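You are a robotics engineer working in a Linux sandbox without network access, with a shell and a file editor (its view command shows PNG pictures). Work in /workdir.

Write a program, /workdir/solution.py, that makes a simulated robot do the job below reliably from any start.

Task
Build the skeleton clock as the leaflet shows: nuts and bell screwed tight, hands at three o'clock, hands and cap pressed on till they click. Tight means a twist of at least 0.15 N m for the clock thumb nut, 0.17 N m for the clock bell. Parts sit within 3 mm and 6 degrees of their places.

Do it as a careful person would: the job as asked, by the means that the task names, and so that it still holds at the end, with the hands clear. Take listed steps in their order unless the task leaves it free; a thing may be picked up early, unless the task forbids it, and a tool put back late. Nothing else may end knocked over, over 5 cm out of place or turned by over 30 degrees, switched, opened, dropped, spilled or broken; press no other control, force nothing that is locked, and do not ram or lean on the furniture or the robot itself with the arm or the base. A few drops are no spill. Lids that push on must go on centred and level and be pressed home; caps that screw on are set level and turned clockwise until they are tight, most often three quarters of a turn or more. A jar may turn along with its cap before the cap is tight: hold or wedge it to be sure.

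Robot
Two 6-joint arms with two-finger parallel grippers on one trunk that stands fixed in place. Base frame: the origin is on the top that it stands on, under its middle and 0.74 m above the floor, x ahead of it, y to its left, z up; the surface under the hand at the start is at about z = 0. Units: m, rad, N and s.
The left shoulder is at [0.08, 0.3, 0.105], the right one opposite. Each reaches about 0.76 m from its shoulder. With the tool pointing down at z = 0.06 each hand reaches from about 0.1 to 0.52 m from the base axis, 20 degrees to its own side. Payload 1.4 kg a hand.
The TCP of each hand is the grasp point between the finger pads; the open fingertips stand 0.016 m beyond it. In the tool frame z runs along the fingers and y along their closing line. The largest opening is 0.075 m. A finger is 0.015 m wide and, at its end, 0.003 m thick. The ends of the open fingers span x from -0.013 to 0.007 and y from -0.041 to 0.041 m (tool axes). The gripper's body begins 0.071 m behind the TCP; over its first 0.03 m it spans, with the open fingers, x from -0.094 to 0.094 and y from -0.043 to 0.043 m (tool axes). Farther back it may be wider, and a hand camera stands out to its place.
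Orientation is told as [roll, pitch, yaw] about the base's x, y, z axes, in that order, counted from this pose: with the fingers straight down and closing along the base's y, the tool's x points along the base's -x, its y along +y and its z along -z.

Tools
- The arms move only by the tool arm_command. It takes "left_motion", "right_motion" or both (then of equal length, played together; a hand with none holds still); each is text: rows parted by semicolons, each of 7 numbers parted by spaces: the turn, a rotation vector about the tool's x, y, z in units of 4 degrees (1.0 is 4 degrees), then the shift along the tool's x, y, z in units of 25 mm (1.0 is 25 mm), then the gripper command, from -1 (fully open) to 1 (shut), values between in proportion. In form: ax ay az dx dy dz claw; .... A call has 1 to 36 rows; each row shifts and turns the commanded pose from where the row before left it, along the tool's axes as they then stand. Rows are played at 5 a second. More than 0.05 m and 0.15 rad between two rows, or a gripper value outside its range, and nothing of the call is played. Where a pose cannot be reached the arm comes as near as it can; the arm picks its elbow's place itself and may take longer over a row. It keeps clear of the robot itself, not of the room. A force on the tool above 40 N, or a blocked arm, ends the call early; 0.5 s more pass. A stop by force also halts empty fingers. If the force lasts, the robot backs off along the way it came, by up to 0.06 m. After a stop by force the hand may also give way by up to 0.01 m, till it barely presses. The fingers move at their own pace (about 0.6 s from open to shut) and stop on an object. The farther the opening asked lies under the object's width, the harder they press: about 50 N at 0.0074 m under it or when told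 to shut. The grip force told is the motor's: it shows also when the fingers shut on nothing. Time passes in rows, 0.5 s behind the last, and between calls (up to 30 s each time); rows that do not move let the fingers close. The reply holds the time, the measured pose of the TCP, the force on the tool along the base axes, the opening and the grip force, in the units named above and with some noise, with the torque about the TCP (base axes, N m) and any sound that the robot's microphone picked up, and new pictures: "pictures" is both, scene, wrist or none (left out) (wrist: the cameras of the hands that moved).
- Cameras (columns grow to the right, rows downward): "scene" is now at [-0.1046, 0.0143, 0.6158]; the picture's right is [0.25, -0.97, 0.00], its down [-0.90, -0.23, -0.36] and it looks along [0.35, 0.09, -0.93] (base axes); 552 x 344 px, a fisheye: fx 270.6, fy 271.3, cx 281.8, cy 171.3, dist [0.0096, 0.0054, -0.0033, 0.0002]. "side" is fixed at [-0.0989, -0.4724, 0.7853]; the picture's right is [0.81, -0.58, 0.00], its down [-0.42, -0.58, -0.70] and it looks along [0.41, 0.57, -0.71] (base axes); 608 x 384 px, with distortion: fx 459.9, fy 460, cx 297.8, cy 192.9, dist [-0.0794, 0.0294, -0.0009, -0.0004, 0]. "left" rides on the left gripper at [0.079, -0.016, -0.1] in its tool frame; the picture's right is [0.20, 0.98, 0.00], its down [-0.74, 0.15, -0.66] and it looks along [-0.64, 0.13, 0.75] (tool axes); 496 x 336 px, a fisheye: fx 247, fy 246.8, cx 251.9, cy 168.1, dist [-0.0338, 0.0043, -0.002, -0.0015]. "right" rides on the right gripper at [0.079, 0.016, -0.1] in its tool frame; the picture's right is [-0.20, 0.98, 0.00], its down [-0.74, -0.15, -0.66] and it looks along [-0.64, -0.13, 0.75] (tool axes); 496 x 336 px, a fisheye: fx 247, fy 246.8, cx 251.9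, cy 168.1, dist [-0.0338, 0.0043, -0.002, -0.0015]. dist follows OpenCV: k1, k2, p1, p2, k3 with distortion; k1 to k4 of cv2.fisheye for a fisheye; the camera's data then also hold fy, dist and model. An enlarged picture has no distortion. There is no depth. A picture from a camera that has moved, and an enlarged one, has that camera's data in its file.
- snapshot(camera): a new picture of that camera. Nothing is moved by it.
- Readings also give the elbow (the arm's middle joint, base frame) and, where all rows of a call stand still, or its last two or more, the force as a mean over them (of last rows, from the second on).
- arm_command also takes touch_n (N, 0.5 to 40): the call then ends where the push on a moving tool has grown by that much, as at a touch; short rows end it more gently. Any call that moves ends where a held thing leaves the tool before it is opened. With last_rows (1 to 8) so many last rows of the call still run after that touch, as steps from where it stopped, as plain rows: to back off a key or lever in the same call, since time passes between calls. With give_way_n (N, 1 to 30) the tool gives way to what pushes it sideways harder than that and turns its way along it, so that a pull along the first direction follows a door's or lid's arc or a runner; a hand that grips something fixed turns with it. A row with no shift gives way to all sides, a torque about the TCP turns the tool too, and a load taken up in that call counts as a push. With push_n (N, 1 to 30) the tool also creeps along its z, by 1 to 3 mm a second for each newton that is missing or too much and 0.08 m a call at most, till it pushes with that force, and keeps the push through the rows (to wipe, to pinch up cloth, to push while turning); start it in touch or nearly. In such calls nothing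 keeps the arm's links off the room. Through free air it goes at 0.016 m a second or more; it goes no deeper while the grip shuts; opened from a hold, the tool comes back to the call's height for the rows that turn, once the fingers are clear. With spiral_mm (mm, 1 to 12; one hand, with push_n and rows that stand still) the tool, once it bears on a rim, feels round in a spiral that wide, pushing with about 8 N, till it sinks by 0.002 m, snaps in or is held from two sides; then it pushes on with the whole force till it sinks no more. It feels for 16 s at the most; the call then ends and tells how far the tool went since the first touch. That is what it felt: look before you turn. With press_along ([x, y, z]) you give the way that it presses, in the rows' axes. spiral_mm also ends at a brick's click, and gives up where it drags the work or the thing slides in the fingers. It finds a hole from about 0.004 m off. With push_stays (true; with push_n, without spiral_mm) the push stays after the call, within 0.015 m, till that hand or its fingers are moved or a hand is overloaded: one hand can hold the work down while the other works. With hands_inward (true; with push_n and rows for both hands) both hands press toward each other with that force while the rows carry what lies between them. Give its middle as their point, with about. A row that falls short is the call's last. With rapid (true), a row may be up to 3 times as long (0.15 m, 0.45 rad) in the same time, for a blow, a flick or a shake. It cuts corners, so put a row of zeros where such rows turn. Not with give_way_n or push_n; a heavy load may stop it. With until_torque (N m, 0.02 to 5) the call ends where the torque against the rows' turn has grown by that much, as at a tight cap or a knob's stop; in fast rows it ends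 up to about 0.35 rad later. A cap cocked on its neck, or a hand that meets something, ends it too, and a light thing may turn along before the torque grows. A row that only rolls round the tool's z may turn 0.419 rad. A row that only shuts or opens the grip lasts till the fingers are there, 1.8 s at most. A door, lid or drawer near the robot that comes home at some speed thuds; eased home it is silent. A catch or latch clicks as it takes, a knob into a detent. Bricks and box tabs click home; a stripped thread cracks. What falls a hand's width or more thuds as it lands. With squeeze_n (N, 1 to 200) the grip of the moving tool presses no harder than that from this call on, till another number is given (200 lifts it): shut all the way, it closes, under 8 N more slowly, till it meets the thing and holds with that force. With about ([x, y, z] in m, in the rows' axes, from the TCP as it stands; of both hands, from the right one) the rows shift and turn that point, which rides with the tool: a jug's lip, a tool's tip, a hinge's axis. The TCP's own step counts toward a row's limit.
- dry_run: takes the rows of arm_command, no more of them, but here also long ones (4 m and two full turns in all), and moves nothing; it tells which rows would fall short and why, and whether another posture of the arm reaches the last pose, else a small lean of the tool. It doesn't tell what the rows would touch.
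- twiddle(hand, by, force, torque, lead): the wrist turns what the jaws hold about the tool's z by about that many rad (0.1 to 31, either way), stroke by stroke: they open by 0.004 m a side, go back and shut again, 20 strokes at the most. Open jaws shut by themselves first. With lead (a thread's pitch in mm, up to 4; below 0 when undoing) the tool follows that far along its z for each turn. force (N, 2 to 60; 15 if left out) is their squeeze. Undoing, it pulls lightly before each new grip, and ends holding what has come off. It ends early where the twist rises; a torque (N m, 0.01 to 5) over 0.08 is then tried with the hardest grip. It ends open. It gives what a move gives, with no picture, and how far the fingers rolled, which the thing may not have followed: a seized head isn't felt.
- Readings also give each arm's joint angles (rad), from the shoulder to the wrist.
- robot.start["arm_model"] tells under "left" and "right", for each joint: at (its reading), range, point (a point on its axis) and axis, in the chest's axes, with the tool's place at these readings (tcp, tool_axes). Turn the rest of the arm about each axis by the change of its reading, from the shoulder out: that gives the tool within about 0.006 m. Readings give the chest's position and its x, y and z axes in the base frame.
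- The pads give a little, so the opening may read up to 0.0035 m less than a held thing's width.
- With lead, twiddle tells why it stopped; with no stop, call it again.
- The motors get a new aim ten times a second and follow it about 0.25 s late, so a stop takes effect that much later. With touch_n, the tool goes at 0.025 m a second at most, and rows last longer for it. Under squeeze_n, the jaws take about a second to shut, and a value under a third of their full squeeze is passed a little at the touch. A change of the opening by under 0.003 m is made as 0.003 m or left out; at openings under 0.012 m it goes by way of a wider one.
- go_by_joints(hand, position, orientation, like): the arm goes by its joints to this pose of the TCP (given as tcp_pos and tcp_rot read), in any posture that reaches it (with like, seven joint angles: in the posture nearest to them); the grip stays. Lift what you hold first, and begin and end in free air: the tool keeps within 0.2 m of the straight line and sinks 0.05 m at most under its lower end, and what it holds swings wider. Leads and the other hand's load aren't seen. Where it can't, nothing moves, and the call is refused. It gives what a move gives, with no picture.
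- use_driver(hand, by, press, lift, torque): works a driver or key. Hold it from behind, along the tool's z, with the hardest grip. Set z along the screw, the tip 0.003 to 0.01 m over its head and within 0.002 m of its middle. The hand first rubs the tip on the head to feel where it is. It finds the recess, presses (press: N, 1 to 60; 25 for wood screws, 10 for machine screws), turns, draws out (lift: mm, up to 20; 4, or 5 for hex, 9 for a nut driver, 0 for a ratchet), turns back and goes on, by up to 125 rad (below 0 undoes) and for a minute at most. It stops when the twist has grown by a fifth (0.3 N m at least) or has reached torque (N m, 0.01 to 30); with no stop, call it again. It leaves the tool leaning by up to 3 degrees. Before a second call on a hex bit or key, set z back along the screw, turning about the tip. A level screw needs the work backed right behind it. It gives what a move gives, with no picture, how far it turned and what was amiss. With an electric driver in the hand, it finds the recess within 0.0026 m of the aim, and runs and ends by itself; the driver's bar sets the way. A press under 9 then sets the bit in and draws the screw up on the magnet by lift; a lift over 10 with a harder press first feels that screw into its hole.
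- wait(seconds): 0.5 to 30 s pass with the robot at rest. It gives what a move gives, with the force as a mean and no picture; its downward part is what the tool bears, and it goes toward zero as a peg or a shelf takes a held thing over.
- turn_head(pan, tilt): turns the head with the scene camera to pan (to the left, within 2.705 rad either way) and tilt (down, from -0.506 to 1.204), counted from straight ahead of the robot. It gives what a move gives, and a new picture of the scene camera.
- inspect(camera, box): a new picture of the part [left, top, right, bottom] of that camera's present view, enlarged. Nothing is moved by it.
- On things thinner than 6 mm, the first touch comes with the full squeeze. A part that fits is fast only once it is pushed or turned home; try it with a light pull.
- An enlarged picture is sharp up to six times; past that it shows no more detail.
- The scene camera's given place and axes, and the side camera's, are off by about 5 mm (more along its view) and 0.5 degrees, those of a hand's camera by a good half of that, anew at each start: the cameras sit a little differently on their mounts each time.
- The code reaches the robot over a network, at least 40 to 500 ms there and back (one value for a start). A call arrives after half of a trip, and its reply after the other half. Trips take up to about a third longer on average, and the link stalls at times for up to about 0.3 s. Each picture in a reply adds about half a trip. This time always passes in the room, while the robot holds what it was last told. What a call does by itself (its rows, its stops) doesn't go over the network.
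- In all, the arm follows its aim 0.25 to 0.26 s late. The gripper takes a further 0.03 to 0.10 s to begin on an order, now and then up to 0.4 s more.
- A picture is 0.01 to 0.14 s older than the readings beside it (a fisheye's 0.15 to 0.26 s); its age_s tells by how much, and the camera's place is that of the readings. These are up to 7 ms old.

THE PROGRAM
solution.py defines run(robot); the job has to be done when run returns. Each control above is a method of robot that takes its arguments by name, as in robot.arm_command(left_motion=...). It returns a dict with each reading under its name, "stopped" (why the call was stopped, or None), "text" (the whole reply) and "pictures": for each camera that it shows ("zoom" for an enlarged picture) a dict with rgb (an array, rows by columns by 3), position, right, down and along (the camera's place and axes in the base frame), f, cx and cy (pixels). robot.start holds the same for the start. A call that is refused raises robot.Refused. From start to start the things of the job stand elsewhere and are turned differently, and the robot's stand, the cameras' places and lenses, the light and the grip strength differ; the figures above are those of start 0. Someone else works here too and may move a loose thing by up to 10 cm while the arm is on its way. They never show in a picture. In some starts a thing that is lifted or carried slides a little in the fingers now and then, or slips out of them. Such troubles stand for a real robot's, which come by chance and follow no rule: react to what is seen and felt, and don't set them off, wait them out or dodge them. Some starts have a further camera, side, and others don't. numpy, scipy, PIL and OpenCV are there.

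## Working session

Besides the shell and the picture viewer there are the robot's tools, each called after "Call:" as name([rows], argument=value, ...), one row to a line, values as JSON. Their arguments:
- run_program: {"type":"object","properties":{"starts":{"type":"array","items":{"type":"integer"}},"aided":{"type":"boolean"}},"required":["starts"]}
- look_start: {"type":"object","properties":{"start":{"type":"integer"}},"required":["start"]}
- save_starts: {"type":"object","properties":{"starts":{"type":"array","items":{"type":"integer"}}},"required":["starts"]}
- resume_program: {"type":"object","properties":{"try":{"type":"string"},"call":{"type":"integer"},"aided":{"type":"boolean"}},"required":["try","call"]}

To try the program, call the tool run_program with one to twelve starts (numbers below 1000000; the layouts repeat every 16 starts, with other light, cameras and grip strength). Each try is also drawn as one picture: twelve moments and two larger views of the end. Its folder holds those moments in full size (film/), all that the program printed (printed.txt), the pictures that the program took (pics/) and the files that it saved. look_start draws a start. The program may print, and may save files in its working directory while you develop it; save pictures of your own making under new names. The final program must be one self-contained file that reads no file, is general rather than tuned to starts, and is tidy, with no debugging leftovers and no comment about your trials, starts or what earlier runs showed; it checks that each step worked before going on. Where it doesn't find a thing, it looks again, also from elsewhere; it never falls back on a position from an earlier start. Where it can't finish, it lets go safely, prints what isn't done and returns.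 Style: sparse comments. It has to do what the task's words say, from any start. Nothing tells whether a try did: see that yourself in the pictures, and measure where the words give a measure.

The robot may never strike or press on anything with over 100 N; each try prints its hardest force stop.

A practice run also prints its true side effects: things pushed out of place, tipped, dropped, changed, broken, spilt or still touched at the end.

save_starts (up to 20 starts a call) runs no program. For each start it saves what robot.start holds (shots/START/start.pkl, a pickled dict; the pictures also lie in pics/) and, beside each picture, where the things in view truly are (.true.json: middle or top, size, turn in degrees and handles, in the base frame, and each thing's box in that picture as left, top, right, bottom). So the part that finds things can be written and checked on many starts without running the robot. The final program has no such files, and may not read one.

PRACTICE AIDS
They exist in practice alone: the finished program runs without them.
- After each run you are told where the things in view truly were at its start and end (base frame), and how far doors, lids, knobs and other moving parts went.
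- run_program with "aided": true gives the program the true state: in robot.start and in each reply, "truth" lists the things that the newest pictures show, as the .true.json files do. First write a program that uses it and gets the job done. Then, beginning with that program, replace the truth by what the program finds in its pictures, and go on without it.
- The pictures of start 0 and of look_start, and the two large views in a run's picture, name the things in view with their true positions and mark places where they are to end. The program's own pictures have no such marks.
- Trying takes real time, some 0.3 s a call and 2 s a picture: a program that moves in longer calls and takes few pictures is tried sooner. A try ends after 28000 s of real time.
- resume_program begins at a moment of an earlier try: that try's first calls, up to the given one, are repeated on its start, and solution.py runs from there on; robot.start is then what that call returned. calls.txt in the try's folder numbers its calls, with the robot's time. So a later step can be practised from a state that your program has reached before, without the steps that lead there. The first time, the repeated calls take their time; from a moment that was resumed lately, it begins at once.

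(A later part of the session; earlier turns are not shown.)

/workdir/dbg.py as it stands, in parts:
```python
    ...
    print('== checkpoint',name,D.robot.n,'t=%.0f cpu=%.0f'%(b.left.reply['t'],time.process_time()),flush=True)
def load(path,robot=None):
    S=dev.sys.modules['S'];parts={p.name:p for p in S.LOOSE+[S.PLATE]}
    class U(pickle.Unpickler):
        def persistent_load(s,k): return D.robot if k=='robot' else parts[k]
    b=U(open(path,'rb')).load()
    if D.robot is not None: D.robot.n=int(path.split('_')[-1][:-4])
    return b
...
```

```bash
cd /workdir; cat src/d_vision.py src/d_vision2.py
```

```text
# ---------------------------------------------------------------- vision

def colour_name(colours):
    """Names colours that are given relative to the bench's grey."""
    r, g, b = np.moveaxis(colours, -1, 0)
    light = r + g + b
    warm = (r - b > .14 * light) & (light > 1.)
    return np.select([b - r > .2 * light + .03, warm & (g - b > .38 * (r - b)), warm, light < 1.6, light < 5.5],
                     ['blue', 'brass', 'copper', 'black', 'steel'], 'glare')


class Picture:
    """An enlarged (pinhole) picture, the camera's pose and the things that may block its view."""

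    def __init__(self, shot, camera, screens=()):
        self.image = cv2.GaussianBlur(shot['rgb'].astype(np.float32), (0, 0), .8)
        self.f, self.middle = shot['f'], np.array([shot['cx'], shot['cy']])
        self.size = np.array(self.image.shape[1::-1])
        self.camera, self.screens = camera, list(screens)
        self.maps, self.grey = {}, np.median(self.image[::8, ::8], (0, 1))

    def pixels(self, points):
        return self.middle + self.f * points[..., :2] / np.maximum(points[..., 2:], 1)

    def edges_of(self, shape, M, screens=(), clip=True):
        """Points on the shape's visible edges, their pixels, the edges' normals there and their kinds."""
        eye = self.camera[:3, 3]
        rows = shape.outline(carry(inv(M), eye))
        view = inv(self.camera) @ M
        pixels = self.pixels(carry(view, rows[:, :3]))
        if clip:
            keep = self.visible(carry(M, rows[:, :3]), screens)
            rows, pixels = rows[keep], pixels[keep]
        along = self.pixels(carry(view, rows[:, :3] + .01 * rows[:, 3:6])) - pixels
        normals = along[:, ::-1] * (-1, 1) / (norm(along, axis=1)[:, None] + 1e-12)
        return rows[:, :3], pixels, normals, rows[:, 6] > 0

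    def inside(self, points, margin=0):
        seen = carry(inv(self.camera), points)
        pixels = self.pixels(seen)
        return (seen[:, 2] > 30) & (pixels > margin).all(1) & (pixels < self.size - 1 - margin).all(1)

    def visible(self, points, screens=()):
        keep = self.inside(points, 4)
        for screen, place in self.screens + list(screens):
            back = inv(place)
            keep[keep] = ~screen.hides(carry(back, points[keep]), carry(back, self.camera[:3, 3]))
        return keep

    def colours(self, points):
        pixels = self.pixels(carry(inv(self.camera), points)).astype(np.float32)
        return cv2.remap(self.image, pixels[None], None, cv2.INTER_LINEAR, borderMode=cv2.BORDER_REPLICATE)[0]

    def shows(self, colour, points, radius):
        """Which points have some of that colour within radius of them."""
        mask = np.isin(colour_name(self.image[::4, ::4] / self.grey), (colour, 'glare'))
        away = cv2.distanceTransform(np.uint8(~mask), cv2.DIST_L2, 3)
        seen = carry(inv(self.camera), points)
        x, y = (self.pixels(seen).clip(0, self.size - 1) // 4).astype(int).T
        return self.inside(points) & (away[y, x] < radius * self.f / seen[:, 2] / 4)

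    def edge_maps(self, shrink):
        """For eight directions, how much a shrunk copy looks like an edge of that direction near each pixel."""
        if shrink not in self.maps:
            small = cv2.resize(self.image, None, fx=1 / shrink, fy=1 / shrink, interpolation=cv2.INTER_AREA)
            gx, gy = (cv2.Sobel(small, -1, *k) for k in ((1, 0), (0, 1)))
            a, b = (gx * gx - gy * gy).sum(2), 2 * (gx * gy).sum(2)
            size = np.hypot(a, b) + 1e-6
            strength = np.clip(np.sqrt(size) / (.55 * cv2.blur(small.mean(2), (5, 5)) + 22) - .15, 0, 1)
            maps = [strength * np.maximum(a * np.cos(k) + b * np.sin(k), 0) ** 2 / size ** 2 for k in np.arange(8) * np.pi / 4]
            maps = np.array([cv2.GaussianBlur(m.astype(np.float32), (0, 0), .7) for m in maps])
            maps -= .7 * cv2.GaussianBlur(maps.mean(0), (0, 0), 2)
            self.maps[shrink] = np.pad(maps, ((0, 0), (1, 1), (1, 1)))
        return self.maps[shrink]

    def scan(self, shape, stance, spots, step):
        """How well the shape's edges match when it is shifted from stance to each spot; step is their spacing."""
        scores = np.zeros(len(spots))
        view = inv(self.camera)
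        distance = norm(spots.mean(0) - self.camera[:3, 3])
        cells = np.floor((spots[:, :2] - spots[:, :2].min(0)) / (.25 * distance)) @ (1, 1000)
        for cell in np.unique(cells):
            group = spots[cells == cell]
            M = at(*group.mean(0)) @ stance
            points, _, normals, _ = self.edges_of(shape, M, clip=False)
            if len(points) < 12:
                continue
            every = len(points) // 70 + 1
            bins = np.round(np.arctan2(normals[::every, 1], normals[::every, 0]) * 8 / np.pi).astype(int) % 8
            scale = self.f / carry(view, M[:3, 3])[2]
            shrink = 2 ** max(0., np.round(2 * np.log2(.55 * step * scale)) / 2)
            maps = self.edge_maps(shrink)
            seen = carry(view @ stance, points[::every]).astype(np.float32) + (group @ view[:3, :3].T).astype(np.float32)[:, None]
            x, y = ((seen[..., k] / seen[..., 2] * float(self.f / shrink) + float((self.middle[k] + .5) / shrink + 1))
                    .clip(0, maps.shape[2 - k] - 1).astype(np.int32) for k in (0, 1))
            scores[cells == cell] = maps[bins, y, x].mean(1) * min(1, len(points) / (.7 * len(shape.edges)))
        return scores

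    def snap(self, pixels, normals, printed, reach):
        """How far along each normal the nearest clear edge lies, and how clear it is."""
        steps = np.arange(-np.ceil(reach) - 3, np.ceil(reach) + 3.1, .5)
        spots = pixels[:, None] + normals[:, None] * steps[:, None]
        aside = normals[:, None, ::-1] * (-1.5, 1.5)
        strip = sum(cv2.remap(self.image, (spots + k * aside).astype(np.float32), None, cv2.INTER_LINEAR,
                              borderMode=cv2.BORDER_REPLICATE) for k in (-1, 0, 1)) / 3
        step = norm(strip[:, 7:-5] - strip[:, 5:-7], axis=2)
        line = (strip[:, 2:-10] + strip[:, 10:-2] - 2 * strip[:, 6:-6]).mean(2)
        strength = np.where(printed[:, None], line, step)
        clear = (strength / (.018 * strip[:, 6:-6].mean(2) + 1.6))[:, 1:-1]
        steps = steps[7:-7]
        peak = (strength[:, 1:-1] >= strength[:, :-2]) & (strength[:, 1:-1] > strength[:, 2:])
        merit = np.where(peak, np.sqrt(abs(clear)) * np.exp(-(steps / reach) ** 2), 0) * (clear > .5)
        n, i = np.arange(len(pixels)), merit.argmax(1)
        a, b, c = strength[n, i], strength[n, i + 1], strength[n, i + 2]
        offset = steps[i] + .25 * np.clip((a - c) / np.minimum(a - 2 * b + c, -1e-6), -1, 1)
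        return offset, np.clip(clear[n, i] - .5, 0, 1) * (merit[n, i] > 0)


class Fit:
    """A shape's pose as fitted to the edges in pictures. doubt is that of the guess: mm and rad, in its axes."""

    def __init__(self, shape, guess, pictures, doubt, reach=2., screens=(), start=None):
        M = guess if start is None else start
        prior = np.diag(np.array(doubt, float) ** -2)
        self.score, self.count, self.certainty = 0., 0, prior
        for share in (1, 1, .7, .5, .35, .2, .1, 0):
            found = [self.match(picture, shape, M, reach * share, screens) for picture in pictures]
            found = [f for f in found if f]
            if not found:
                break
            for _ in range(3):
                slopes, misses, clear, slack = map(np.concatenate, zip(*[self.misses(M, *f) for f in found]))
                weights = clear / (1 + (misses / slack) ** 2) ** 2 / slack ** 2 * min(1, 150 / len(clear))
                self.certainty = slopes.T * weights @ slopes
                change = np.linalg.solve(self.certainty + prior,
                                         slopes.T @ (weights * misses) - prior @ twist(inv(guess) @ M))
                M = M @ pose(change[:3], change[3:])
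            self.score, self.count = np.mean(clear * np.exp(-(misses / slack) ** 2)), len(clear)
        self.pose = M

    @staticmethod
    def match(picture, shape, M, reach, screens):
        points, pixels, normals, printed = picture.edges_of(shape, M, screens)
        if len(points) < 12:
            return None
        scale = picture.f / np.median(carry(inv(picture.camera) @ M, points)[:, 2])
        slack = np.hypot(.9, scale * np.hypot(.1, .6 * reach))
        offsets, clear = picture.snap(pixels, normals, printed, max(2 * slack / 1.2, 2))
        return picture, points, normals, (pixels * normals).sum(1) + offsets, clear, np.full(len(clear), slack)

    @staticmethod
    def misses(M, picture, points, normals, targets, clear, slack):
        view = inv(picture.camera) @ M
        seen = carry(view, points)
        pull = np.c_[normals, -(normals * seen[:, :2]).sum(1) / seen[:, 2]] * picture.f / seen[:, 2:] @ view[:3, :3]
        return np.c_[pull, np.cross(points, pull)], targets - (picture.pixels(seen) * normals).sum(1), clear, slack


def best_of(fits):
    return max(fits, key=lambda fit: fit.score)


def grid(middle, span, step):
    x, y = np.meshgrid(*[np.arange(-k, k + step / 2, step) for k in np.broadcast_to(span, 2)])
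    return np.c_[x.ravel() + middle[0], y.ravel() + middle[1], np.zeros(x.size)]


def best_places(picture, shape, stances, spots, step, count, spacing=8.):
    """The best matching poses of the shape, some way apart, among all stances at all spots."""
    scores = np.array([picture.scan(shape, stance, spots, step) for stance in stances])
    turns, places = np.array(stances)[:, :3, :3], []
    for _ in range(count):
        k, i = np.unravel_index(scores.argmax(), scores.shape)
        if scores[k, i] > 0:
            places.append((scores[k, i], at(*spots[i]) @ stances[k]))
        scores[np.ix_(norm(turns - turns[k], axis=(1, 2)) < .35, norm(spots - spots[i], axis=1) < spacing)] = 0
    return places


def twelve_ahead(picture, M):
    """The dial's pose, turned so that x points at the red numeral, or where that does not show, at the nearest hour."""
    hub = [(Shape().rod(12, 8.2, 18), M)]

    def tints(patch, ways):
        points = np.vstack([carry(M @ at(0, 0, 8.1, way), patch) for way in ways])
        return picture.colours(points).reshape(len(ways), -1, 3), picture.visible(points, hub).reshape(len(ways), -1)

    ways = circle(360)
    colours, seen = tints([(r, 0, 0) for r in (40.3, 41, 41.7)], ways)
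    light = colours.mean((1, 2))
    dark = np.clip(1 - light / (median_filter(light, 15, mode='wrap') + 1), 0, 1) * seen.all(1)
    hours = np.angle(dark ** 2 @ np.exp(12j * ways)) / 12 + circle(12)
    colours, seen = tints(grid((32, 0), (4.5, 5.5), .5), hours)
    r, g, b = np.moveaxis(colours / (np.percentile(colours, 75, axis=1, keepdims=True) + 1), -1, 0)
    red = ((r - g - abs(g - b) > .08) & seen).mean(1)
    return M @ at(0, 0, 0, hours[red.argmax() if red.max() > 2 * np.sort(red)[-2] + .03 else 0])


class Thing:
    """A part where it was seen, how well it matched there and from where it was seen."""

    def __init__(self, part, place, score=1., length=1e3, eye=None):
        self.part, self.place, self.score, self.weight = part, place, score, (score - .4) * length
        self.eye = self.middle + 200 * UP if eye is None else eye
        self.barred, self.cramped = [], 0

    @property
    def middle(self):
        return carry(self.place, UP * self.part.height / 2)

    def explains(self, other):
        """Whether the other is just a piece of this one."""
        if norm(self.middle - other.middle) > 160 or self.part is PLATE and other.part is ANCHOR:
            return False
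        points = carry(self.place, np.vstack([self.part.skin, self.part.shape.edges[:, :3]])) - other.eye
        rays = [point - other.eye for point in (other.middle, carry(other.place, UP * other.part.height))]
        return any(norm(np.cross(points, ray), axis=1).min() < 5 * norm(ray) for ray in rays)


def sightings(picture, part, middle, span, stances, floor=0.):
    """What looks like the part, in one of the stances, within span of middle."""
    step = float(np.clip(span / 20, 1.5, 2.5))
    spots = grid(middle, span, step) + floor * UP
    spots = spots[norm(spots[:, :2] - middle[:2], axis=1) <= span]
    spots = spots[picture.shows(part.colour, spots + UP * part.height / 2, part.height / 2 + 6)]
    found, most = [], 3 if len(stances) < 30 else 14
    for match, M in best_places(picture, part.rough, stances, spots, step, most, 14) if len(spots) else ():
        if match < .12:
            break
        tipped = tilt_of(M) > .01 or part is DIAL
        doubt = part.doubt(4, 6, .15 if tipped else .04)
        fit = Fit(part.rough, M, [picture], doubt, 2.5 if tipped else 2)
        if part is DIAL:
            fit = Fit(part.shape, twelve_ahead(picture, fit.pose), [picture], doubt, 1)
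        points = part.shape.outline(carry(inv(fit.pose), picture.camera[:3, 3]))
        colour = colour_name(np.median(picture.colours(carry(fit.pose, part.patch)), 0) / picture.grey)
        low = carry(fit.pose, part.skin)[:, 2].min() - floor
        score = fit.score - .25 * (colour not in (part.colour, 'glare')) - .02 * max(-5 - low, low - 15, 0)
        score -= .2 * (tipped and part in (NUT, CAP))
        if fit.count > max(.6 * len(points), .4 * len(part.shape.edges)) and score > .45:
            found.append(Thing(part, fit.pose, score, fit.count * part.shape.step, picture.camera[:3, 3]))
    return found


def sift(things):
    """The sightings that nothing better explains, best first."""
    kept = []
    for thing in sorted(things, key=lambda thing: -thing.weight):
        if not any(other.explains(thing) for other in kept):
            kept.append(thing)
    return kept
```

```bash
cd /workdir; cat src/e_arm.py
```

```text
# ---------------------------------------------------------------- arms

def shot_pose(shot):
    return axes_pose(1000 * np.array(shot['position']), shot['right'], shot['down'], shot['along'])


def enlarge(robot, camera, lens, spot, radius):
    """An enlarged shot of a ball around spot, which is given in the fisheye camera's axes."""
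    off = np.hypot(spot[0], spot[1]) + 1e-9
    angle = np.arctan2(off, spot[2])
    angle *= 1 + sum(k * angle ** (2 * i + 2) for i, k in enumerate(lens['dist']))
    middle = np.array([lens['cx'], lens['cy']]) + lens['f'] * angle * spot[:2] / off
    size = np.array(lens['rgb'].shape[1::-1])
    half = int(np.clip(lens['f'] * np.arctan2(radius, norm(spot)), size[0] / 12, size[1] / 2))
    x, y = (int(k) for k in np.clip(middle, half, size - half))
    return robot.inspect(camera=camera, box=[x - half, y - half, x + half, y + half])['pictures']['zoom']


class Arm:
    """One arm with its hand camera. Poses are true ones: the readings, corrected by what the camera has shown."""
    JOINTS = [0, 1, 3, 4, 5, 6]
    DOUBT = np.r_[.015, .02, .03, .05, .05, .03, .005, .015, .02, .01, 3, 3, 3, .006, .006, .006]

    def __init__(self, robot, side):
        self.robot, self.side = robot, side
        start = robot.start
        model, chest = start['arm_model'][side], 1000 * np.array(start['chest position'])
        self.zero, self.limits, points, axes = (np.array(model[k])[self.JOINTS] for k in ('at', 'range', 'point', 'axis'))
        self.points, self.axes = 1000 * points + chest, axes / norm(axes, axis=1)[:, None]
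        self.rest = axes_pose(1000 * np.array(model['tcp']) + chest, *model['tool_axes'])
        self.errors = np.zeros(len(self.DOUBT))
        self.claw, self.grey, self.clicked = -1., None, False
        self.take(start)
        self.aim = self.reading
        self.lens = start['pictures'][side]
        self.mount = inv(self.reading) @ shot_pose(self.lens)

    def take(self, reply):
        def get(name):
            return np.array(reply[f'{self.side}_{name}'])

        roll, pitch, yaw = get('tcp_rot')
        self.reply, self.q, self.gap = reply, get('joint angles')[self.JOINTS], 1000 * float(get('finger_gap'))
        self.force = np.array(reply.get(f'{self.side}_mean force', get('contact_force')))
        self.torque = get('wrist_torque')
        self.clicked |= any(sound in str(reply.get('heard')) for sound in ('snap', 'click'))
        self.note(at(*1000 * get('tcp_pos'), yaw) @ pose(turn=(0, pitch, 0)) @ pose(turn=(roll, 0, 0)) @ DOWN)
        return reply

    def note(self, reading):
        self.reading = reading
        self.q = self.solve(reading, self.q, true=False, margin=-.1)[0]

    def chain(self, q):
        M, points, axes = np.eye(4), np.zeros((6, 3)), np.zeros((6, 3))
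        for i, angle in enumerate(q - self.zero):
            points[i], axes[i] = M[:3, :3] @ self.points[i] + M[:3, 3], M[:3, :3] @ self.axes[i]
            joint = pose(turn=self.axes[i] * angle)
            joint[:3, 3] = self.points[i] - joint[:3, :3] @ self.points[i]
            M = M @ joint
        return M @ self.rest, points, axes

    def true_chain(self, q):
        """The chain with the joints' offsets and their sag under the hand's weight."""
        M, points, axes = self.chain(q)
        lever = (M[:3, 3] + 3 * points[5]) / 4 - points[1:5]
        load = (axes[1:5, 1] * lever[:, 0] - axes[1:5, 0] * lever[:, 1]) / 300
        return self.chain(q + self.errors[:6] + np.r_[0, self.errors[6:10] * load, 0])

    def solve(self, goal, q=None, true=True, margin=.04, stiff=200.):
        """The joint readings that come nearest to goal and the miss; stiff weighs a radian in mm."""
        low, high = self.limits[:, 0] + margin, self.limits[:, 1] - margin
        if q is None:
            bearing = self.bearing(goal[:3, 3])
            q = np.array([-bearing, .4, 1.3, 1.2, np.pi / 2, wrap(heading_of(goal) - bearing)])
        q = np.clip(q, low, high)
        for _ in range(30):
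            M, points, axes = self.true_chain(q) if true else self.chain(q)
            miss = np.r_[goal[:3, 3] - M[:3, 3], stiff * turn_of(goal @ inv(M))]
            slopes = np.vstack([np.cross(axes, M[:3, 3] - points).T, stiff * axes.T])
            pull = slopes.T @ miss
            slopes[:, (q <= low) & (pull < 0) | (q >= high) & (pull > 0)] = 0
            change = np.linalg.solve(slopes.T @ slopes + 4 * np.eye(6), slopes.T @ miss)
            q = np.clip(q + change / max(1, abs(change).max() / .4), low, high)
            if abs(change).max() < 5e-5:
                break
        return q, norm(miss)

    def bearing(self, point):
        return np.arctan2(point[1] - self.points[0, 1], point[0] - self.points[0, 0])

    def radius(self, point):
        return norm(np.asarray(point)[:2] - self.points[0, :2])

    @property
    def tool(self):
        return self.true_chain(self.q)[0]

    @property
    def eye(self):
        """The camera's pose in tool axes."""
        return self.mount @ pose(self.errors[10:13], self.errors[13:])

    def look(self, point, radius, screens=()):
        spot = carry(inv(self.tool @ self.eye), point)
        shot = enlarge(self.robot, self.side, self.lens, spot, radius)
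        self.note(shot_pose(shot) @ inv(self.mount))
        tool = self.tool
        picture = Picture(shot, tool @ self.eye, [(Gripper(self.gap), tool), *screens])
        if self.grey is not None:
            picture.grey = self.grey
        return picture

    def row(self, step=np.eye(4)):
        return ' '.join(f'{k:.4f}' for k in np.r_[turn_of(step) / deg(4), step[:3, 3] / 25, self.claw])

    def send(self, rows, **options):
        """Plays the rows; gives the reason if they were stopped."""
        for i in range(0, len(rows), 36):
            motion = {f'{self.side}_motion': '; '.join(rows[i:i + 36])}
            try:
                reply = self.take(self.robot.arm_command(**motion, **options))
            except self.robot.Refused as refusal:
                raise Trouble(f'a move was refused: {refusal}')
            stopped = reply['stopped'] or 'out of reach' in reply['text'] and 'a pose is out of reach'
            if stopped:
                self.aim = self.reading
                return stopped
        return None

    def rows(self, poses, pace, swing=.13):
        steps = [inv(A) @ B for A, B in zip(poses, poses[1:])]
        costs = np.cumsum([0] + [max(norm(s[:3, 3]) / pace, norm(turn_of(s)) / swing, 1e-6) for s in steps])
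        rows, last = [], poses[0]
        for cost in np.linspace(0, costs[-1], int(np.ceil(costs[-1])) + 1)[1:]:
            i = min(np.searchsorted(costs, cost), len(steps)) - 1
            share = (cost - costs[i]) / (costs[i + 1] - costs[i])
            now = poses[i] @ pose(share * steps[i][:3, 3], share * turn_of(steps[i]))
            rows.append(self.row(inv(last) @ now))
            last = now
        return rows

    def follow(self, *legs, pace=40., fine=True, **options):
        """Goes through each leg's joint readings; a fine move keeps the motors' aim as far ahead as it now is."""
        first = last = self.reading if fine else self.aim
        rows = []
        for leg in filter(len, legs):
            poses = [last] + [self.chain(q)[0] for q in leg]
            rows += self.rows(poses, pace) + [self.row()]
            last = poses[-1]
        self.aim = self.aim @ inv(first) @ last
        return self.send(rows + [self.row()] * (1 if pace < 20 else 4), **options)

    def move(self, *goals, **options):
        """Straight on through the goals."""
        path = [self.q]
        for goal in goals:
            q, miss = self.solve(goal, path[-1], margin=.005)
            if miss > 2:
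                raise Trouble('a pose is out of reach')
            path.append(q)
        return self.follow(path[1:], **options)

    def approach(self, goal):
        """Comes to goal from above and one side, so that the joints' friction always leaves the same error."""
        bearing = self.bearing(goal[:3, 3])
        self.move(at(-3.5 * np.sin(bearing), 3.5 * np.cos(bearing), 7) @ goal, goal, pace=5)

    def settle(self, goal, within=.7, tries=3):
        for _ in range(tries):
            miss = twist(inv(self.tool) @ goal)
            if norm(miss[:3]) < within and norm(miss[3:]) < within / 100:
                break
            self.move(goal, pace=15)

    def feel(self, goal, force=8., within=1.2):
        """Goes slowly to goal, unless something is in the way; gives the way that is left."""
        way = goal[:3, 3] - self.tool[:3, 3]
        left, stalls = norm(way), 0
        way = way / left
        while left > within and stalls < 2:
            stopped = self.move(goal, pace=5, touch_n=force)
            before, left = left, (goal[:3, 3] - self.tool[:3, 3]) @ way
            stalls += (1 + bool(stopped)) * (left > before - .8)
        return left

    def relax(self):
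        """Takes the strain out of the arm."""
        step, self.aim = inv(self.aim) @ self.reading, self.reading
        if norm(step[:3, 3]) > 1.5:
            self.send([self.row(step)])

    def column(self, start, q, height):
        """Joint readings on the way straight up from start, leaning only where the arm has to."""
        path = [q]
        rise = height - carry(start, (0, 0, TIP))[2]
        for by in np.linspace(0, rise, int(max(rise, 0) / 15) + 2)[1:] if rise > 1 else ():
            path.append(self.solve(raised(start, by), path[-1], stiff=15.)[0])
        return path

    def route(self, goal, rise, drop, tuck=None):
        """Up till the fingertips are at rise, across (if asked, drawn in to the radius tuck) and down from drop."""
        up, down = self.column(self.tool, self.q, rise), self.column(goal, self.solve(goal)[0], drop)[::-1]
        stops = [up[-1], down[0]]
        if tuck:
            inward = -np.sign(self.points[0, 1])
            ways = [inward * min(inward * self.bearing(self.chain(q)[0][:3, 3]), 1.2) for q in stops]
            stops[1:1] = [self.solve(self.posture(way, tuck, max(rise, drop)), stiff=15.)[0] for way in ways]
        across = [q for a, b in zip(stops, stops[1:]) for q in np.linspace(a, b, int(abs(a - b).max() / .05) + 2)[1:]]
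        return up[1:], across, down[1:]

    def elbow_room(self, q, cloud=np.zeros((0, 3))):
        """How far the hand keeps from the robot's body, and the wrist from the head's mast and the cloud."""
        tool, points, axes = self.chain(q)
        foot = points[0] * (1, 1, 0)
        rods = ((foot, foot + 110 * UP, 48), (points[1], points[2], 16), (60 * UP, (-130, 0, 480), 18), (20 * UP, 21 * UP, 51))
        lines = np.vstack([np.linspace(a, b, 20) for a, b, _ in rods])
        hand = Gripper(60).distance(carry(inv(tool), lines)) - np.repeat([rod[2] for rod in rods], 20)
        wrist = np.array([points[3], points[4], points[4] + 60 * axes[4]])
        return min(hand.min(), cdist(wrist, lines[40:60]).min() - 78, cdist(wrist, cloud[cloud[:, 2] > 60]).min(initial=99) - 42)

    def allows(self, path):
        """Whether the robot would follow these joint readings; near its own body it is asked."""
        if min(map(self.elbow_room, path)) > 25:
            return True
        poses = [self.aim] + [self.chain(q)[0] for q in path[::-(len(path) // 30 + 1)][::-1]]
        rows = '; '.join(self.row(inv(A) @ B) for A, B in zip(poses, poses[1:]))
        return 'every row is in reach' in self.robot.dry_run(**{f'{self.side}_motion': rows})['text']

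    def posture(self, bearing, radius, height):
        return tool_at(carry(at(*self.points[0, :2], height, bearing), (radius, 0, 0)), bearing)

    def ease(self, cloud, *goals):
        """How comfortably the arm goes through the goals; below zero, it can't."""
        q, ease = None, 1.
        for goal in goals:
            if goal[2, 2] > -.4 or self.radius(goal[:3, 3]) > 740:
                return -1.
            q, miss = self.solve(goal, q, margin=.07)
            if miss > .3:
                return -1.
            slack = np.minimum(q - self.limits[:, 0], self.limits[:, 1] - q).min()
            ease = min(ease, slack / .3, self.elbow_room(q, cloud) / 25, 2 - 1.8 * abs(q[4] - np.pi / 2))
        return ease

    def open(self, gap):
        self.claw = float(np.clip(1 - gap / 37.5, -1, 1))
        return self.send([self.row()] * 2)

    def shut(self, squeeze=200):
        self.claw = 1.
        return self.send([self.row()] * 3, squeeze_n=squeeze)

    def see_fingers(self):
        """Finds the middle between the open fingertips in the camera's axes."""
        self.take(self.robot.wait(seconds=1))
        self.mount = inv(self.reading) @ shot_pose(self.robot.snapshot(camera=self.side)['pictures'][self.side])
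        picture = self.look(carry(self.tool, (6, 0, 5)), 50)
        picture.camera, picture.screens = self.eye, []
        fits = [Fit(fingers_shape(self.gap), np.eye(4), [picture], (4, 4, 4, .005, .005, .005), 2, start=at(0, y, z))
                for y in (-3, 0, 3) for z in (-4, 0, 4)]
        best = max(fits, key=lambda fit: fit.score)
        self.fingertips = carry(inv(self.eye) @ best.pose, (0, 0, TIP))
        return best.score

    def adjust(self, sights, place):
        """Fits the arm's errors and the level thing's place to sights: joint readings and the thing's pose in the camera."""
        def misses(x):
            self.errors = x[4:] * self.DOUBT
            thing = place @ at(x[0], x[1], x[2], x[3] / 100)
            rows = [x[4:], x[:4] / (8, 8, .5, 3)]
            for q, seen in sights:
                tool = self.true_chain(q)[0]
                rows.append(twist(inv(tool) @ thing @ inv(seen) @ inv(self.eye)) / (.6, .6, .6, .003, .003, .003))
            rows.append((carry(self.eye, self.fingertips) - (0, 0, TIP)) / .25)
            return np.concatenate(rows)

        x = least_squares(misses, np.r_[np.zeros(4), self.errors / self.DOUBT], loss='soft_l1', f_scale=3, max_nfev=25).x
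        self.spread = np.sqrt(np.mean(misses(x)[len(x):] ** 2))
        return place @ at(x[0], x[1], x[2], x[3] / 100)
```

```bash
cd /workdir; cat src/f_bench.py
```

```text
# ---------------------------------------------------------------- the bench

SHEET = np.array([(.56 * z, y, z) for z in range(0, 270, 12) for y in range(-216, 217, 12)], float)


def neighbours():
    """The other kits on the bench and their leaflets, as they stand round the clock's base."""
    kits = Shape().block(-115, 40, 445, 520, 0, 55).block(-105, -15, -500, -420, 0, 45).block(-130, 0, -590, -510, 0, 130)
    sheets = [carry(M, SHEET) for M in (at(5, -669), at(365, -600, 0, np.pi), at(235, 795))]
    return np.vstack([kits.skin(), *sheets]) - DECK * UP


class Bench:
    """What is known to stand on the bench, and moves that keep clear of it."""

    def __init__(self, robot):
        self.robot = robot
        self.left, self.right = Arm(robot, 'left'), Arm(robot, 'right')
        self.clock, self.base, self.leaflet = base_shape(), None, None
        self.things, self.kits = [], neighbours()

    def idle(self, arm):
        """The other arm, and where it waits while this one works."""
        other, bearing = (self.right, .1) if arm is self.left else (self.left, .9)
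        return other, other.posture(bearing, 190, 165)

    def cloud(self, arm, but=None, now=False):
        """Points on everything that the arm's hand must not touch, with the other arm as it is now or parked."""
        other, parked = self.idle(arm)
        body = Shape().rod(48, 0, 50).rod(105, 130, 450, *(other.tool if now else parked)[:2, 3])
        body.rod(40, 0, 60, *arm.points[0, :2]).rod(45, 0, 140, *other.points[0, :2])
        things = [carry(thing.place, thing.part.skin) for thing in self.things if thing is not but and thing.score > .55]
        kits = carry(self.base, self.kits)
        if but is not None and but.cramped:
            kits = kits[norm(kits - but.middle, axis=1) > but.part.radius + 30 * but.cramped]
        return np.vstack([body.skin(), carry(self.leaflet, SHEET), carry(self.base, self.clock.skin()), kits, *things])

    @staticmethod
    def room(tool, gap, cloud, load=None):
        """How far the hand, and a load given as points in tool axes, keep from the cloud and the top."""
        gripper = Gripper(gap)
        near = carry(inv(tool), cloud)
        near = near[(abs(near - (0, 0, -100)) < (130, 130, 180)).all(1)]
        room = min(gripper.distance(near).min(initial=50), gripper.lowest(tool))
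        return room if load is None else min(room, cKDTree(load).query(near, distance_upper_bound=50)[0].min(initial=50))

    def go(self, arm, goal, load=None, but=None, then=()):
        """Takes the hand to goal by the first way that has room enough; then are poses that have to follow."""
        cloud, ways = self.cloud(arm, but, True), []
        hang = 0 if load is None else max(carry(goal, UP * TIP)[2] - carry(goal, load)[:, 2].min(), 0)
        onward = [arm.solve(M)[0] for M in then]
        for rise, drop, tuck in ((75, 75, None), (130, 130, None), (135, 135, 300), (130, 75, 280), (75, 130, 280),
                                 (150, 150, 200), (75, 75, 260), (130, 0, 240), (0, 130, 240), (0, 0, None)):
            legs = arm.route(goal, rise + hang, drop + hang, tuck)
            path = [arm.q, *sum(legs, [])]
            rooms = [min(self.room(arm.true_chain(q)[0], arm.gap, cloud, load), arm.elbow_room(q, cloud) + 10) for q in path]
            steps = np.arange(len(rooms))
            want = np.minimum(np.minimum(rooms[0] + 2 * steps, rooms[-1] + 2 * steps[::-1]) - 3, 15)
            lack = (want - rooms).max()
            if lack <= 0 and arm.allows(path + onward):
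                break
            if 0 < lack < 12:
                ways.append((lack, legs, path))
        else:
            legs = next((legs for _, legs, path in sorted(ways, key=lambda way: way[0]) if arm.allows(path + onward)), None)
            if legs is None:
                raise Trouble('there is no clear way')
        stopped = arm.follow(*legs, fine=False)
        if stopped:
            print('   STOP', (rise, drop, tuck), round(lack, 1), 'q', arm.q.round(2), 'elbow', arm.elbow_room(arm.q).round(), 'tip', carry(arm.tool, TIP * UP).round(), 'goal', arm.solve(goal)[0].round(2), 'least', round(min(map(arm.elbow_room, path))), [arm.reply[arm.side + '_elbow']])  #DBG
            raise Trouble(stopped)

    def goes(self, *args, **options):
        try:
            self.go(*args, **options)
        except Trouble as trouble:
            print('   no go:', trouble)  #DBG
            return False
        return True

    def use(self, arm):
        """Parks the other arm."""
        other, parked = self.idle(arm)
        if apart(other.tool, parked) > 30:
            self.go(other, parked)

    def viewpoints(self, arm, point):
        """Poses from which point is seen from well above and clear of the fingers, each from another side."""
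        cloud = self.cloud(arm)
        for turn in (0, .8, -.8, 1.5, -1.5):
            for aside, (height, lean) in product((0, .45, -.45), ((140, .1), (140, .25), (130, .45), (105, -.05), (75, -.35))):
                tool = tool_at((0, 0, height), arm.bearing(point) + turn, lean)
                camera = tool @ arm.eye
                ray = camera[:3, :3] @ (aside, -.36, 1)
                goal = at(*(point - camera[:3, 3] - ray * (point[2] - camera[2, 3]) / ray[2])[:2]) @ tool
                if arm.radius(goal[:3, 3]) > 160 and self.room(goal, arm.gap, cloud) > 20 and arm.ease(cloud, goal) > .2:
                    yield goal
                    break

    def view(self, arm, point, radius, skip=0):
        self.use(arm)
        for goal in islice(self.viewpoints(arm, point), skip, None):
            if self.goes(arm, goal):
                return arm.look(point, radius)
        return None

    def overlook(self):
        """Finds the base, the leaflet and the front plate with the head's camera."""
        lens = self.robot.turn_head(pan=.2, tilt=.85)['pictures']['scene']

        def find(shape, middle, span, z, radius, step, turn):
            shot = enlarge(self.robot, 'scene', lens, carry(inv(shot_pose(lens)), middle), radius)
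            picture = Picture(shot, shot_pose(shot))
            stances = [at(0, 0, z, yaw) for yaw in np.arange(-turn, turn + .01, .07)]
            places = best_places(picture, shape, stances, grid(middle, span, step), step, 4, 2.5 * step)
            fits = [Fit(shape, M, [picture], (10, 10, 3, .003, .003, .05), step) for _, M in places]
            return max(fits, key=lambda fit: fit.score)

        base = find(self.clock, (320, 150, 25), (90, 170), DECK, 260, 5, .42)
        leaflet = find(leaflet_shape(), carry(base.pose, (250, 0, 100)), (70, 160), 0, 330, 8, .14)
        plate = find(PLATE.shape, carry(base.pose, (90, -180, 0)), (100, 100), 12, 220, 5, .42)
        self.base, self.leaflet = level(base.pose, DECK), level(leaflet.pose, 0)
        self.things.append(Thing(PLATE, level(plate.pose, 12), plate.score))
        return base.score, leaflet.score, plate.score

    def calibrate(self, arm, shape, place):
        """Learns the arm's errors from views of a big level thing; gives that thing's place."""
        self.use(arm)
        if arm.see_fingers() < .4:
            print(f'The {arm.side} fingertips are hard to see.')
        sights, cloud = [], self.cloud(arm)
        for x, y, turn, lean in ((0, 0, 0, .1), (0, 0, 1.1, 0), (-10, 20, -1.6, 0), (30, 0, -.8, .45), (-40, 0, .6, -.25),
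                                 (-10, 40, -.9, -.1), (50, 10, .7, .3), (0, -40, 1.5, .1), (-30, -20, -.3, .3)):
            heading = arm.bearing(place[:3, 3])
            goal = tool_at(carry(at(*place[:2, 3], 140, heading), (x, y, 0)), heading + turn, lean)
            goal = arm.true_chain(arm.solve(goal, stiff=15., margin=.08)[0])[0]
            if self.room(goal, arm.gap, cloud) < 18 or arm.ease(cloud, goal) < 0 or not self.goes(arm, goal):
                continue
            picture = arm.look(carry(place, (10, 0, 0)), 135)
            starts = [place]
            if len(sights) < 3:
                spots = grid(place[:2, 3], 45, 3)
                stances = [at(0, 0, place[2, 3] + z, yaw_of(place) + a) for a in (-.06, 0, .06) for z in (-10, 0, 10)]
                starts += [M for _, M in best_places(picture, shape, stances, spots, 3, 3)]
            loose = (15, 15, 15, .08, .08, .08)
            fit = max((Fit(shape, M, [picture], loose, 5) for M in starts), key=lambda fit: fit.score)
            fit = Fit(shape, fit.pose, [picture], loose, 1)
            if fit.score > .5:
                sights.append((arm.q, inv(picture.camera) @ fit.pose))
                place = arm.adjust(sights, place)
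        if len(sights) < 4:
            raise Trouble(f'the {arm.side} camera does not make out the kit')
        return place

    def cells(self, arm):
        """The spots round the base that are this arm's to search, ring by ring."""
        spots = []
        for ring, radius in enumerate(range(125, 680, 103)):
            for bearing in np.linspace(-2.2, 2.2, int(4.4 * radius / 115) + 2)[::(-1) ** ring]:
                spot = carry(at(*arm.points[0, :2], 15, bearing), (radius, 0, 0))
                u, v, _ = carry(inv(self.base), spot)
                behind, aside, _ = carry(inv(self.leaflet), spot)
                taken = abs(v) < 40 and -40 < u < 130 or behind > 20 and abs(aside) < 190 or v < -430 or v > 440 and -90 < u < 20
                mine = (spot[1] > 10) == (arm is self.left)
                if mine and not taken and np.hypot(u, v) < 500 and -30 < spot[0] < 700 and norm(spot[:2]) > 50:
                    spots.append(spot)
        return spots

    def tiles(self, arm, spots, skip=0):
        for spot in spots:
            picture = self.view(arm, spot, 105, skip)
            if picture:
                yield spot, picture

    def notice(self, tiles, parts, tipped=False, span=90):
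        """Adds what the tiles show of these parts to the known things."""
        for part in parts:
            stances = part.stances(tipped)
            for spot, picture in tiles:
                for thing in sightings(picture, part, spot, span, stances):
                    u, v, _ = carry(inv(self.base), thing.middle)
                    behind, aside, up = carry(inv(self.leaflet), thing.middle)
                    if not (-92 < u < 168 and abs(v) < 84 or behind > .56 * up - 4 and abs(aside) < 225):
                        self.things.append(thing)
        self.things = sift(self.things)

    def loose(self, part, least=0.):
        return sorted((thing for thing in self.things if thing.part is part and thing.score > least), key=lambda thing: -thing.score)

    def survey(self):
        """Calibrates both arms and looks over the whole bench."""
        self.overlook()
        plate, before = self.things[0], self.base
        self.base = self.calibrate(self.left, self.clock, before)
        self.leaflet, plate.place = (self.base @ inv(before) @ M for M in (self.leaflet, plate.place))
        pictures = list(filter(None, (self.view(self.left, carry(self.leaflet, (15, y, 25)), 130) for y in (190, -190))))
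        fit = max((Fit(leaflet_shape(), self.leaflet, pictures, (12, 12, 1, .01, .02, .04), 4, start=self.leaflet @ at(*spot))
                   for spot in grid((0, 0), 10, 10)), key=lambda fit: fit.score)
        if fit.score > .6:
            self.leaflet = level(fit.pose, 0)
        picture = self.view(self.left, plate.middle, 140)
        if picture:
            plate.place = level(Fit(PLATE.shape, plate.place, [picture], (10, 10, 3, .01, .01, .05), 5).pose)
        tiles = []
        for arm in self.left, self.right:
            if arm is self.right:
                self.calibrate(arm, PLATE.shape, plate.place)
            seen = list(self.tiles(arm, self.cells(arm)))
            arm.grey = np.median([picture.grey for _, picture in seen], 0)
            for _, picture in seen:
                picture.grey = arm.grey
            self.notice(seen, LOOSE)
            tiles += seen
        self.notice(tiles, [part for part in LOOSE if len(self.loose(part, .62)) < part.count], tipped=True)
```

```bash
cd /workdir; cat src/g_hands.py; cat harness.py
```

```text
# ---------------------------------------------------------------- picking and placing

LEANS = (.1, .25, -.05, .4, -.2, .55, -.4, .7, -.6, .85, -.8, -.95, 1.)
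WAYS = circle(24)


def backed(tool, by):
    """The tool drawn back by so much, as nearly upward as it can without a finger brushing what is between them."""
    way = UP - tool[:3, 1] * tool[2, 1]
    return at(*by * way / norm(way)) @ tool


def turned_like(M, other):
    """M, turned about its own z to be nearest to the other."""
    R = M[:3, :3].T @ other[:3, :3]
    return M @ at(0, 0, 0, np.arctan2(R[1, 0] - R[0, 1], R[0, 0] + R[1, 1]))


class Handler(Bench):
    """Finds, picks up and sets down parts. While a part is held, hold is its pose in tool axes."""
    holder = held = hold = None

    def forget(self, thing):
        self.things = [other for other in self.things if other is not thing]

    def find(self, part):
        """The likeliest loose part of that kind; if none is known, the bench is searched again."""
        for skip, arm in product((1, 2, 0), (self.left, self.right)):
            if self.loose(part, .5):
                break
            print(f'Searching for the {part.name}.')
            tiles = []
            for tile in self.tiles(arm, self.cells(arm), skip):
                tiles.append(tile)
                self.notice([tile], [part])
                if self.loose(part, .7):
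                    break
            else:
                self.notice(tiles, [part], tipped=True)
        if not self.loose(part, .5):
            raise Lost(f'the {part.name} is not to be found')
        sure = self.loose(part, .68)[:part.count]
        return min(sure, key=lambda thing: self.left.radius(thing.middle)) if sure else self.loose(part)[0]

    def seek(self, arm, part, middle):
        """Looks round a spot for a part that has moved."""
        known = len(self.loose(part, .65))
        spots = [middle, *(middle + (70 * np.cos(way), 70 * np.sin(way), 0) for way in circle(4))]
        tiles = []
        for spot in spots:
            picture = self.view(arm, spot, 130)
            if picture:
                tiles.append((spot, picture))
                for tipped in False, True:
                    self.notice(tiles[-1:], [part], tipped, 115)
                    if len(self.loose(part, .65)) > known:
                        return

    def locate(self, arm, thing, span):
        """Looks closely at a thing and corrects its place; tells whether it is there."""
        part, before = thing.part, thing.place
        picture = arm.look(thing.middle, max(part.radius, part.height / 2) + span + 6)
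        loose = part.doubt(span, 4, .08)
        fits = [Fit(part.shape, before, [picture], loose, 2)]
        if span > 5 or fits[0].score < .6:
            stances = [at(0, 0, z) @ at(*-before[:2, 3]) @ before for z in range(-9, 10, 3)]
            for _, M in best_places(picture, part.rough, stances, grid(before[:2, 3], max(span, 8), 1.5), 1.5, 5, 4):
                fits.append(Fit(part.shape, M, [picture], loose, 1.5))
        fit = max(fits, key=lambda fit: fit.score * min(fit.count, 60))
        if tilt_of(fit.pose) < .05:
            fit = Fit(part.shape, level(fit.pose), [picture], part.doubt(2, 3, .004), .7)
        dbg('locate', picture, part, fit, before)  #DBG
        if fit.score < .52:
            return False
        place = twelve_ahead(picture, fit.pose) if part is DIAL else fit.pose
        thing.place, thing.eye = place if part.keyed else turned_like(place, before), picture.camera[:3, 3]
        self.things = [other for other in self.things if other is thing or other.part is PLATE
                       or norm(other.middle - thing.middle) > min(part.radius, 12) + min(other.part.radius, 12) - 4]
        return True

    def merit(self, arm, tool, gap, rise, cloud):
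        """How good it is to come down on this pose from rise above it: 1 at best, not above 0 if it can't be done."""
        if -tool[2, 2] < .45 or Gripper(gap).lowest(tool) < 4:
            return -1.
        poses = [backed(tool, by) for by in (rise, rise / 2, 0)]
        room = min(self.room(M, gap, cloud) for M in poses)
        if room < 1:
            return -1.
        heading = wrap(heading_of(tool) - arm.bearing(tool[:3, 3]))
        return -1. if abs(heading) > 2.3 else min(arm.ease(cloud, poses[2], poses[0]), room / 5) * (1 - .04 * abs(heading))

    def plan(self, arm, thing, target, rise, free, leans=LEANS, liking=lambda goal: 1.):
        """The best (merit, grasp, goal) to take the thing to target; if free, the goal may be turned any way."""
        part, cloud, best = thing.part, self.cloud(arm, thing), (0., None, None)
        first = np.arctan2(thing.place[2, 1], thing.place[2, 0]) if tilt_of(thing.place) > .05 else 0
        ways = [np.pi / 2, -np.pi / 2] if part is PLATE else first + WAYS
        for lean in leans:
            worth = 1 - .35 * abs(lean - .1)
            if best[0] > worth - .12:
                break
            grasps = [part.grasp(way, lean) for way in ways]
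            takes = [self.merit(arm, thing.place @ grasp, part.width + 12, part.height - part.grip + 12, cloud)
                     * (.6 < abs(thing.place @ grasp)[2, 2] or abs(thing.place @ grasp)[2, 1] < .2)
                     * all(norm(turn_of(inv(bar) @ thing.place @ grasp)) > .4 for bar in thing.barred) for grasp in grasps]
            if max(takes) <= 0:
                continue
            puts = [self.merit(arm, target @ grasp, part.width + 7, rise, cloud) if free or take > 0 else 0
                    for take, grasp in zip(takes, grasps)]
            for i, turn in product(range(len(ways)), range(len(ways)) if free else (0,)):
                put, goal = puts[(i + turn) % len(ways)], target @ at(0, 0, 0, WAYS[turn])
                merit = worth * (min(takes[i], put) + .1 * (takes[i] + put)) / 1.2
                if min(takes[i], put) > .05 and merit > best[0] and merit * liking(goal) > best[0]:
                    best = merit * liking(goal), grasps[i], goal
        return best

    def pick(self, arm, thing, grasp):
        """Takes the thing up; if it is not as planned, notes what was seen and gives up."""
        part, planned = thing.part, thing.place
        clear = part.height - part.grip
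        self.use(arm)
        arm.open(min(part.width + 13, 75))
        thing.barred.append(planned @ grasp)
        self.go(arm, backed(planned @ grasp, clear + 22), then=[planned @ grasp], but=thing)
        for span, rise in (20, clear + 6), (4, clear + 3):
            if not self.locate(arm, thing, span):
                self.forget(thing)
                self.seek(arm, part, thing.middle)
                raise Trouble(f'the {part.name} is not where it was')
            if norm(turn_of(inv(planned) @ thing.place)) > .15 or apart(planned, thing.place) > 15:
                thing.barred.pop()
                raise Trouble(f'the {part.name} lies otherwise than it seemed')
            arm.settle(backed(thing.place @ grasp, rise), 1.)
        if arm.feel(thing.place @ grasp) > 2.5:
            st(arm, 'blocked')  #DBG
            arm.move(backed(arm.tool, clear + 10), pace=15)
            raise Trouble(f'something is in the way by the {part.name}')
        self.locate(arm, thing, 2)
        arm.settle(thing.place @ grasp, 1.5, 1)
        arm.shut()
        st(arm, 'shut')  #DBG
        if not -4 < arm.gap - part.width < 1.5:
            self.release(arm, part, clear + 10, 13)
            raise Trouble(f'the fingers missed the {part.name}')
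        self.forget(thing)
        self.holder, self.held, self.hold = arm, part, inv(arm.tool) @ thing.place
        self.hold[1, 3] -= carry(self.hold, UP * (part.grip + 4))[1]
        arm.follow(arm.column(arm.tool, arm.q, carry(arm.tool, TIP * UP)[2] + 30)[1:], pace=12)
        self.check_hold(arm, part)

    def check_hold(self, arm, part, picture=None):
        """Measures how the part sits in the fingers."""
        if arm.gap < part.width - 5:
            raise Trouble(f'the {part.name} has slipped from the fingers')
        guess = arm.tool @ self.hold
        picture = picture or arm.look(carry(guess, UP * part.height / 2), max(part.radius, part.height / 2) + 10)
        fit = Fit(part.shape, guess, [picture], part.doubt(1.5, 1.5, .02), 1.5)
        if fit.score < .6:
            pivot = arm.tool @ at(0, 0, TIP - 4)
            starts = [pivot @ pose((x, 0, z), (0, turn, 0)) @ inv(pivot) @ guess
                      for x, z, turn in product((-3, 0, 3), (-3, 0, 3, 6), (-.3, -.15, 0, .15, .3))]
            other = max((Fit(part.shape, M, [picture], part.doubt(2, 2, .08), 1.5) for M in starts), key=lambda fit: fit.score)
            fit = other if other.score > fit.score + .08 else fit
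        dbg('hold', picture, part, fit, guess)  #DBG
        if fit.score > .4:
            self.hold = inv(arm.tool) @ fit.pose

    def release(self, arm, part, rise, by=8):
        arm.relax()
        arm.open(min(part.width + by, 75))
        self.holder = self.hold = None
        arm.follow([arm.solve(backed(arm.tool, up), arm.q, stiff=60.)[0] for up in np.linspace(0, rise, 5)[1:]], pace=12)

    def recover(self):
        """After a failed try: stands a part that is still held on the bench, or looks for one that fell."""
        arm, part = self.holder, self.held
        if arm and arm.gap < part.width - 5:
            middle = carry(arm.tool @ self.hold, UP * part.height / 2)
            arm.open(60)
            self.holder = self.hold = None
            self.seek(arm, part, middle * (1, 1, 0) + 15 * UP)
        elif arm:
            self.park_part(arm, part)
        elif self.left.claw > .5:
            self.left.open(self.left.gap + 13)

    def park_part(self, arm, part):
        cloud = self.cloud(arm)
        for spot in islice(self.free_spots(arm, Thing(part, arm.tool @ self.hold)), 8):
            goals = [at(*spot, way) for way in WAYS]
            merits = [self.merit(arm, goal @ inv(self.hold), part.width + 7, 15, cloud) for goal in goals]
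            if max(merits) > .1:
                return self.set_down(arm, part, goals[np.argmax(merits)])
        raise Lost(f'there is no room to put the {part.name} down')

    def bring(self, arm, part, goal, rise):
        """Carries the held part to rise above goal."""
        self.go(arm, raised(goal, rise) @ inv(self.hold), carry(self.hold, part.skin), then=[goal @ inv(self.hold)])
        self.check_hold(arm, part)

    def set_down(self, arm, part, goal):
        self.bring(arm, part, goal, 14)
        arm.feel(raised(goal, -4) @ inv(self.hold), 5)
        st(arm, 'set down')  #DBG
        thing = Thing(part, arm.tool @ self.hold)
        self.things.append(thing)
        self.release(arm, part, part.height - part.grip + 20)
        if not self.locate(arm, thing, 8):
            self.forget(thing)
            self.seek(arm, part, thing.middle)

    def free_spots(self, arm, thing):
        """Bare places on the bench that the arm and the left one reach, nearest to their liking first."""
        spots = grid((250, 150), (150, 400), 15)
        room = cKDTree(self.cloud(arm, thing)[:, :2]).query(spots[:, :2])[0] - max(thing.part.radius, 22)
        left, own = (np.array([some.radius(spot) for spot in spots]) for some in (self.left, arm))
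        cost = np.maximum(abs(left - 290), abs(own - 290)) + .1 * norm(spots - self.base[:3, 3], axis=1) - 2 * np.minimum(room, 30)
        cost[(room < 8) | (np.maximum(left, own) > 430) | (np.minimum(left, own) < 170)] = np.inf
        while np.isfinite(cost.min()):
            spot = spots[cost.argmin()]
            cost[norm(spots - spot, axis=1) < 25] = np.inf
            yield spot

    def is_bare(self, arm, spot, radius):
        picture = self.view(arm, spot, radius + 25)
        if not picture:
            return False
        points = grid(spot, radius, 2)
        points = points[norm(points - spot, axis=1) < radius]
        points = points[picture.inside(points) & ~Gripper(arm.gap + 4).hides(carry(inv(arm.tool), points), arm.eye[:3, 3])]
        r, g, b = (picture.colours(points) / picture.grey).T
        light = r + g + b
        odd = (abs(r - b) > .09 * light) | (abs(np.log(light / np.median(light))) > .55)
        print('   bare', spot, len(points), odd.mean().round(3))  #DBG
        return len(points) > radius ** 2 / 3 and odd.mean() < .01

    def stage(self, thing, places, seat):
        """Stands the thing up on a bare spot from which the left hand can take it to its seat."""
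        part = thing.part
        for arm in sorted((self.left, self.right), key=lambda arm: arm.radius(thing.middle)):
            for spot, thing.place in product(islice(self.free_spots(arm, thing), 8), places):
                best = yaw_of(seat) + self.left.bearing(spot) - self.left.bearing(seat[:3, 3])
                liking = (lambda goal: .65 + .35 * np.cos(yaw_of(goal) - best)) if part.keyed else lambda goal: 1.
                merit, grasp, goal = self.plan(arm, thing, at(*spot), 15, True, liking=liking)
                if merit and self.is_bare(arm, spot, max(part.radius + 8, 28)):
                    self.pick(arm, thing, grasp)
                    return self.set_down(arm, part, goal)
        thing.cramped, thing.barred = thing.cramped + 1, []
        if thing.cramped > 2 or thing.score < .7:
            self.forget(thing)
            self.seek(self.left if thing.middle[1] > 0 else self.right, part, thing.middle)
        raise Trouble(f'there is no way to take the {part.name}')


import dev,pickle,numpy as np,cv2,time,os
class Rec:
    """wraps the robot: counts calls, prints extra text"""
    def __init__(s,robot,verbose=True): s._r=robot;s.start=robot.start;s.Refused=robot.Refused;s.n=0;s.verbose=verbose
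    def __getattr__(s,k):
        if k.startswith('_'): raise AttributeError(k)
        f=getattr(s._r,k)
        def g(**a):
            r=f(**a);s.n+=1
            ex=[l for l in r['text'].split('\n') if not l.startswith(('t:','left_','right_','chest','head','left joints','right joints'))]
            if ex and s.verbose and k not in('inspect','snapshot'): print('   >',s.n,k,' | '.join(ex)[:400])
            return r
        return g
LOG=[]
def keep(tag,pic,**k):
    LOG.append(dict(tag=tag,shot=pic.shot,camera=pic.camera,**k))
def patch(S):
    o=S.Picture.__init__
    def init(s,shot,*a,**k): o(s,shot,*a,**k);s.shot=shot
    S.Picture.__init__=init
def save(): pickle.dump(LOG,open('log.pkl','wb'))
```

```bash
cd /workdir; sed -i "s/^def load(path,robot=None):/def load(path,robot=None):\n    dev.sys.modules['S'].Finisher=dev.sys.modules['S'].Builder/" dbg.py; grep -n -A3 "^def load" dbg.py
```

```text
24:def load(path,robot=None):
25-    dev.sys.modules['S'].Finisher=dev.sys.modules['S'].Builder
26-    S=dev.sys.modules['S'];parts={p.name:p for p in S.LOOSE+[S.PLATE]}
27-    class U(pickle.Unpickler):
```

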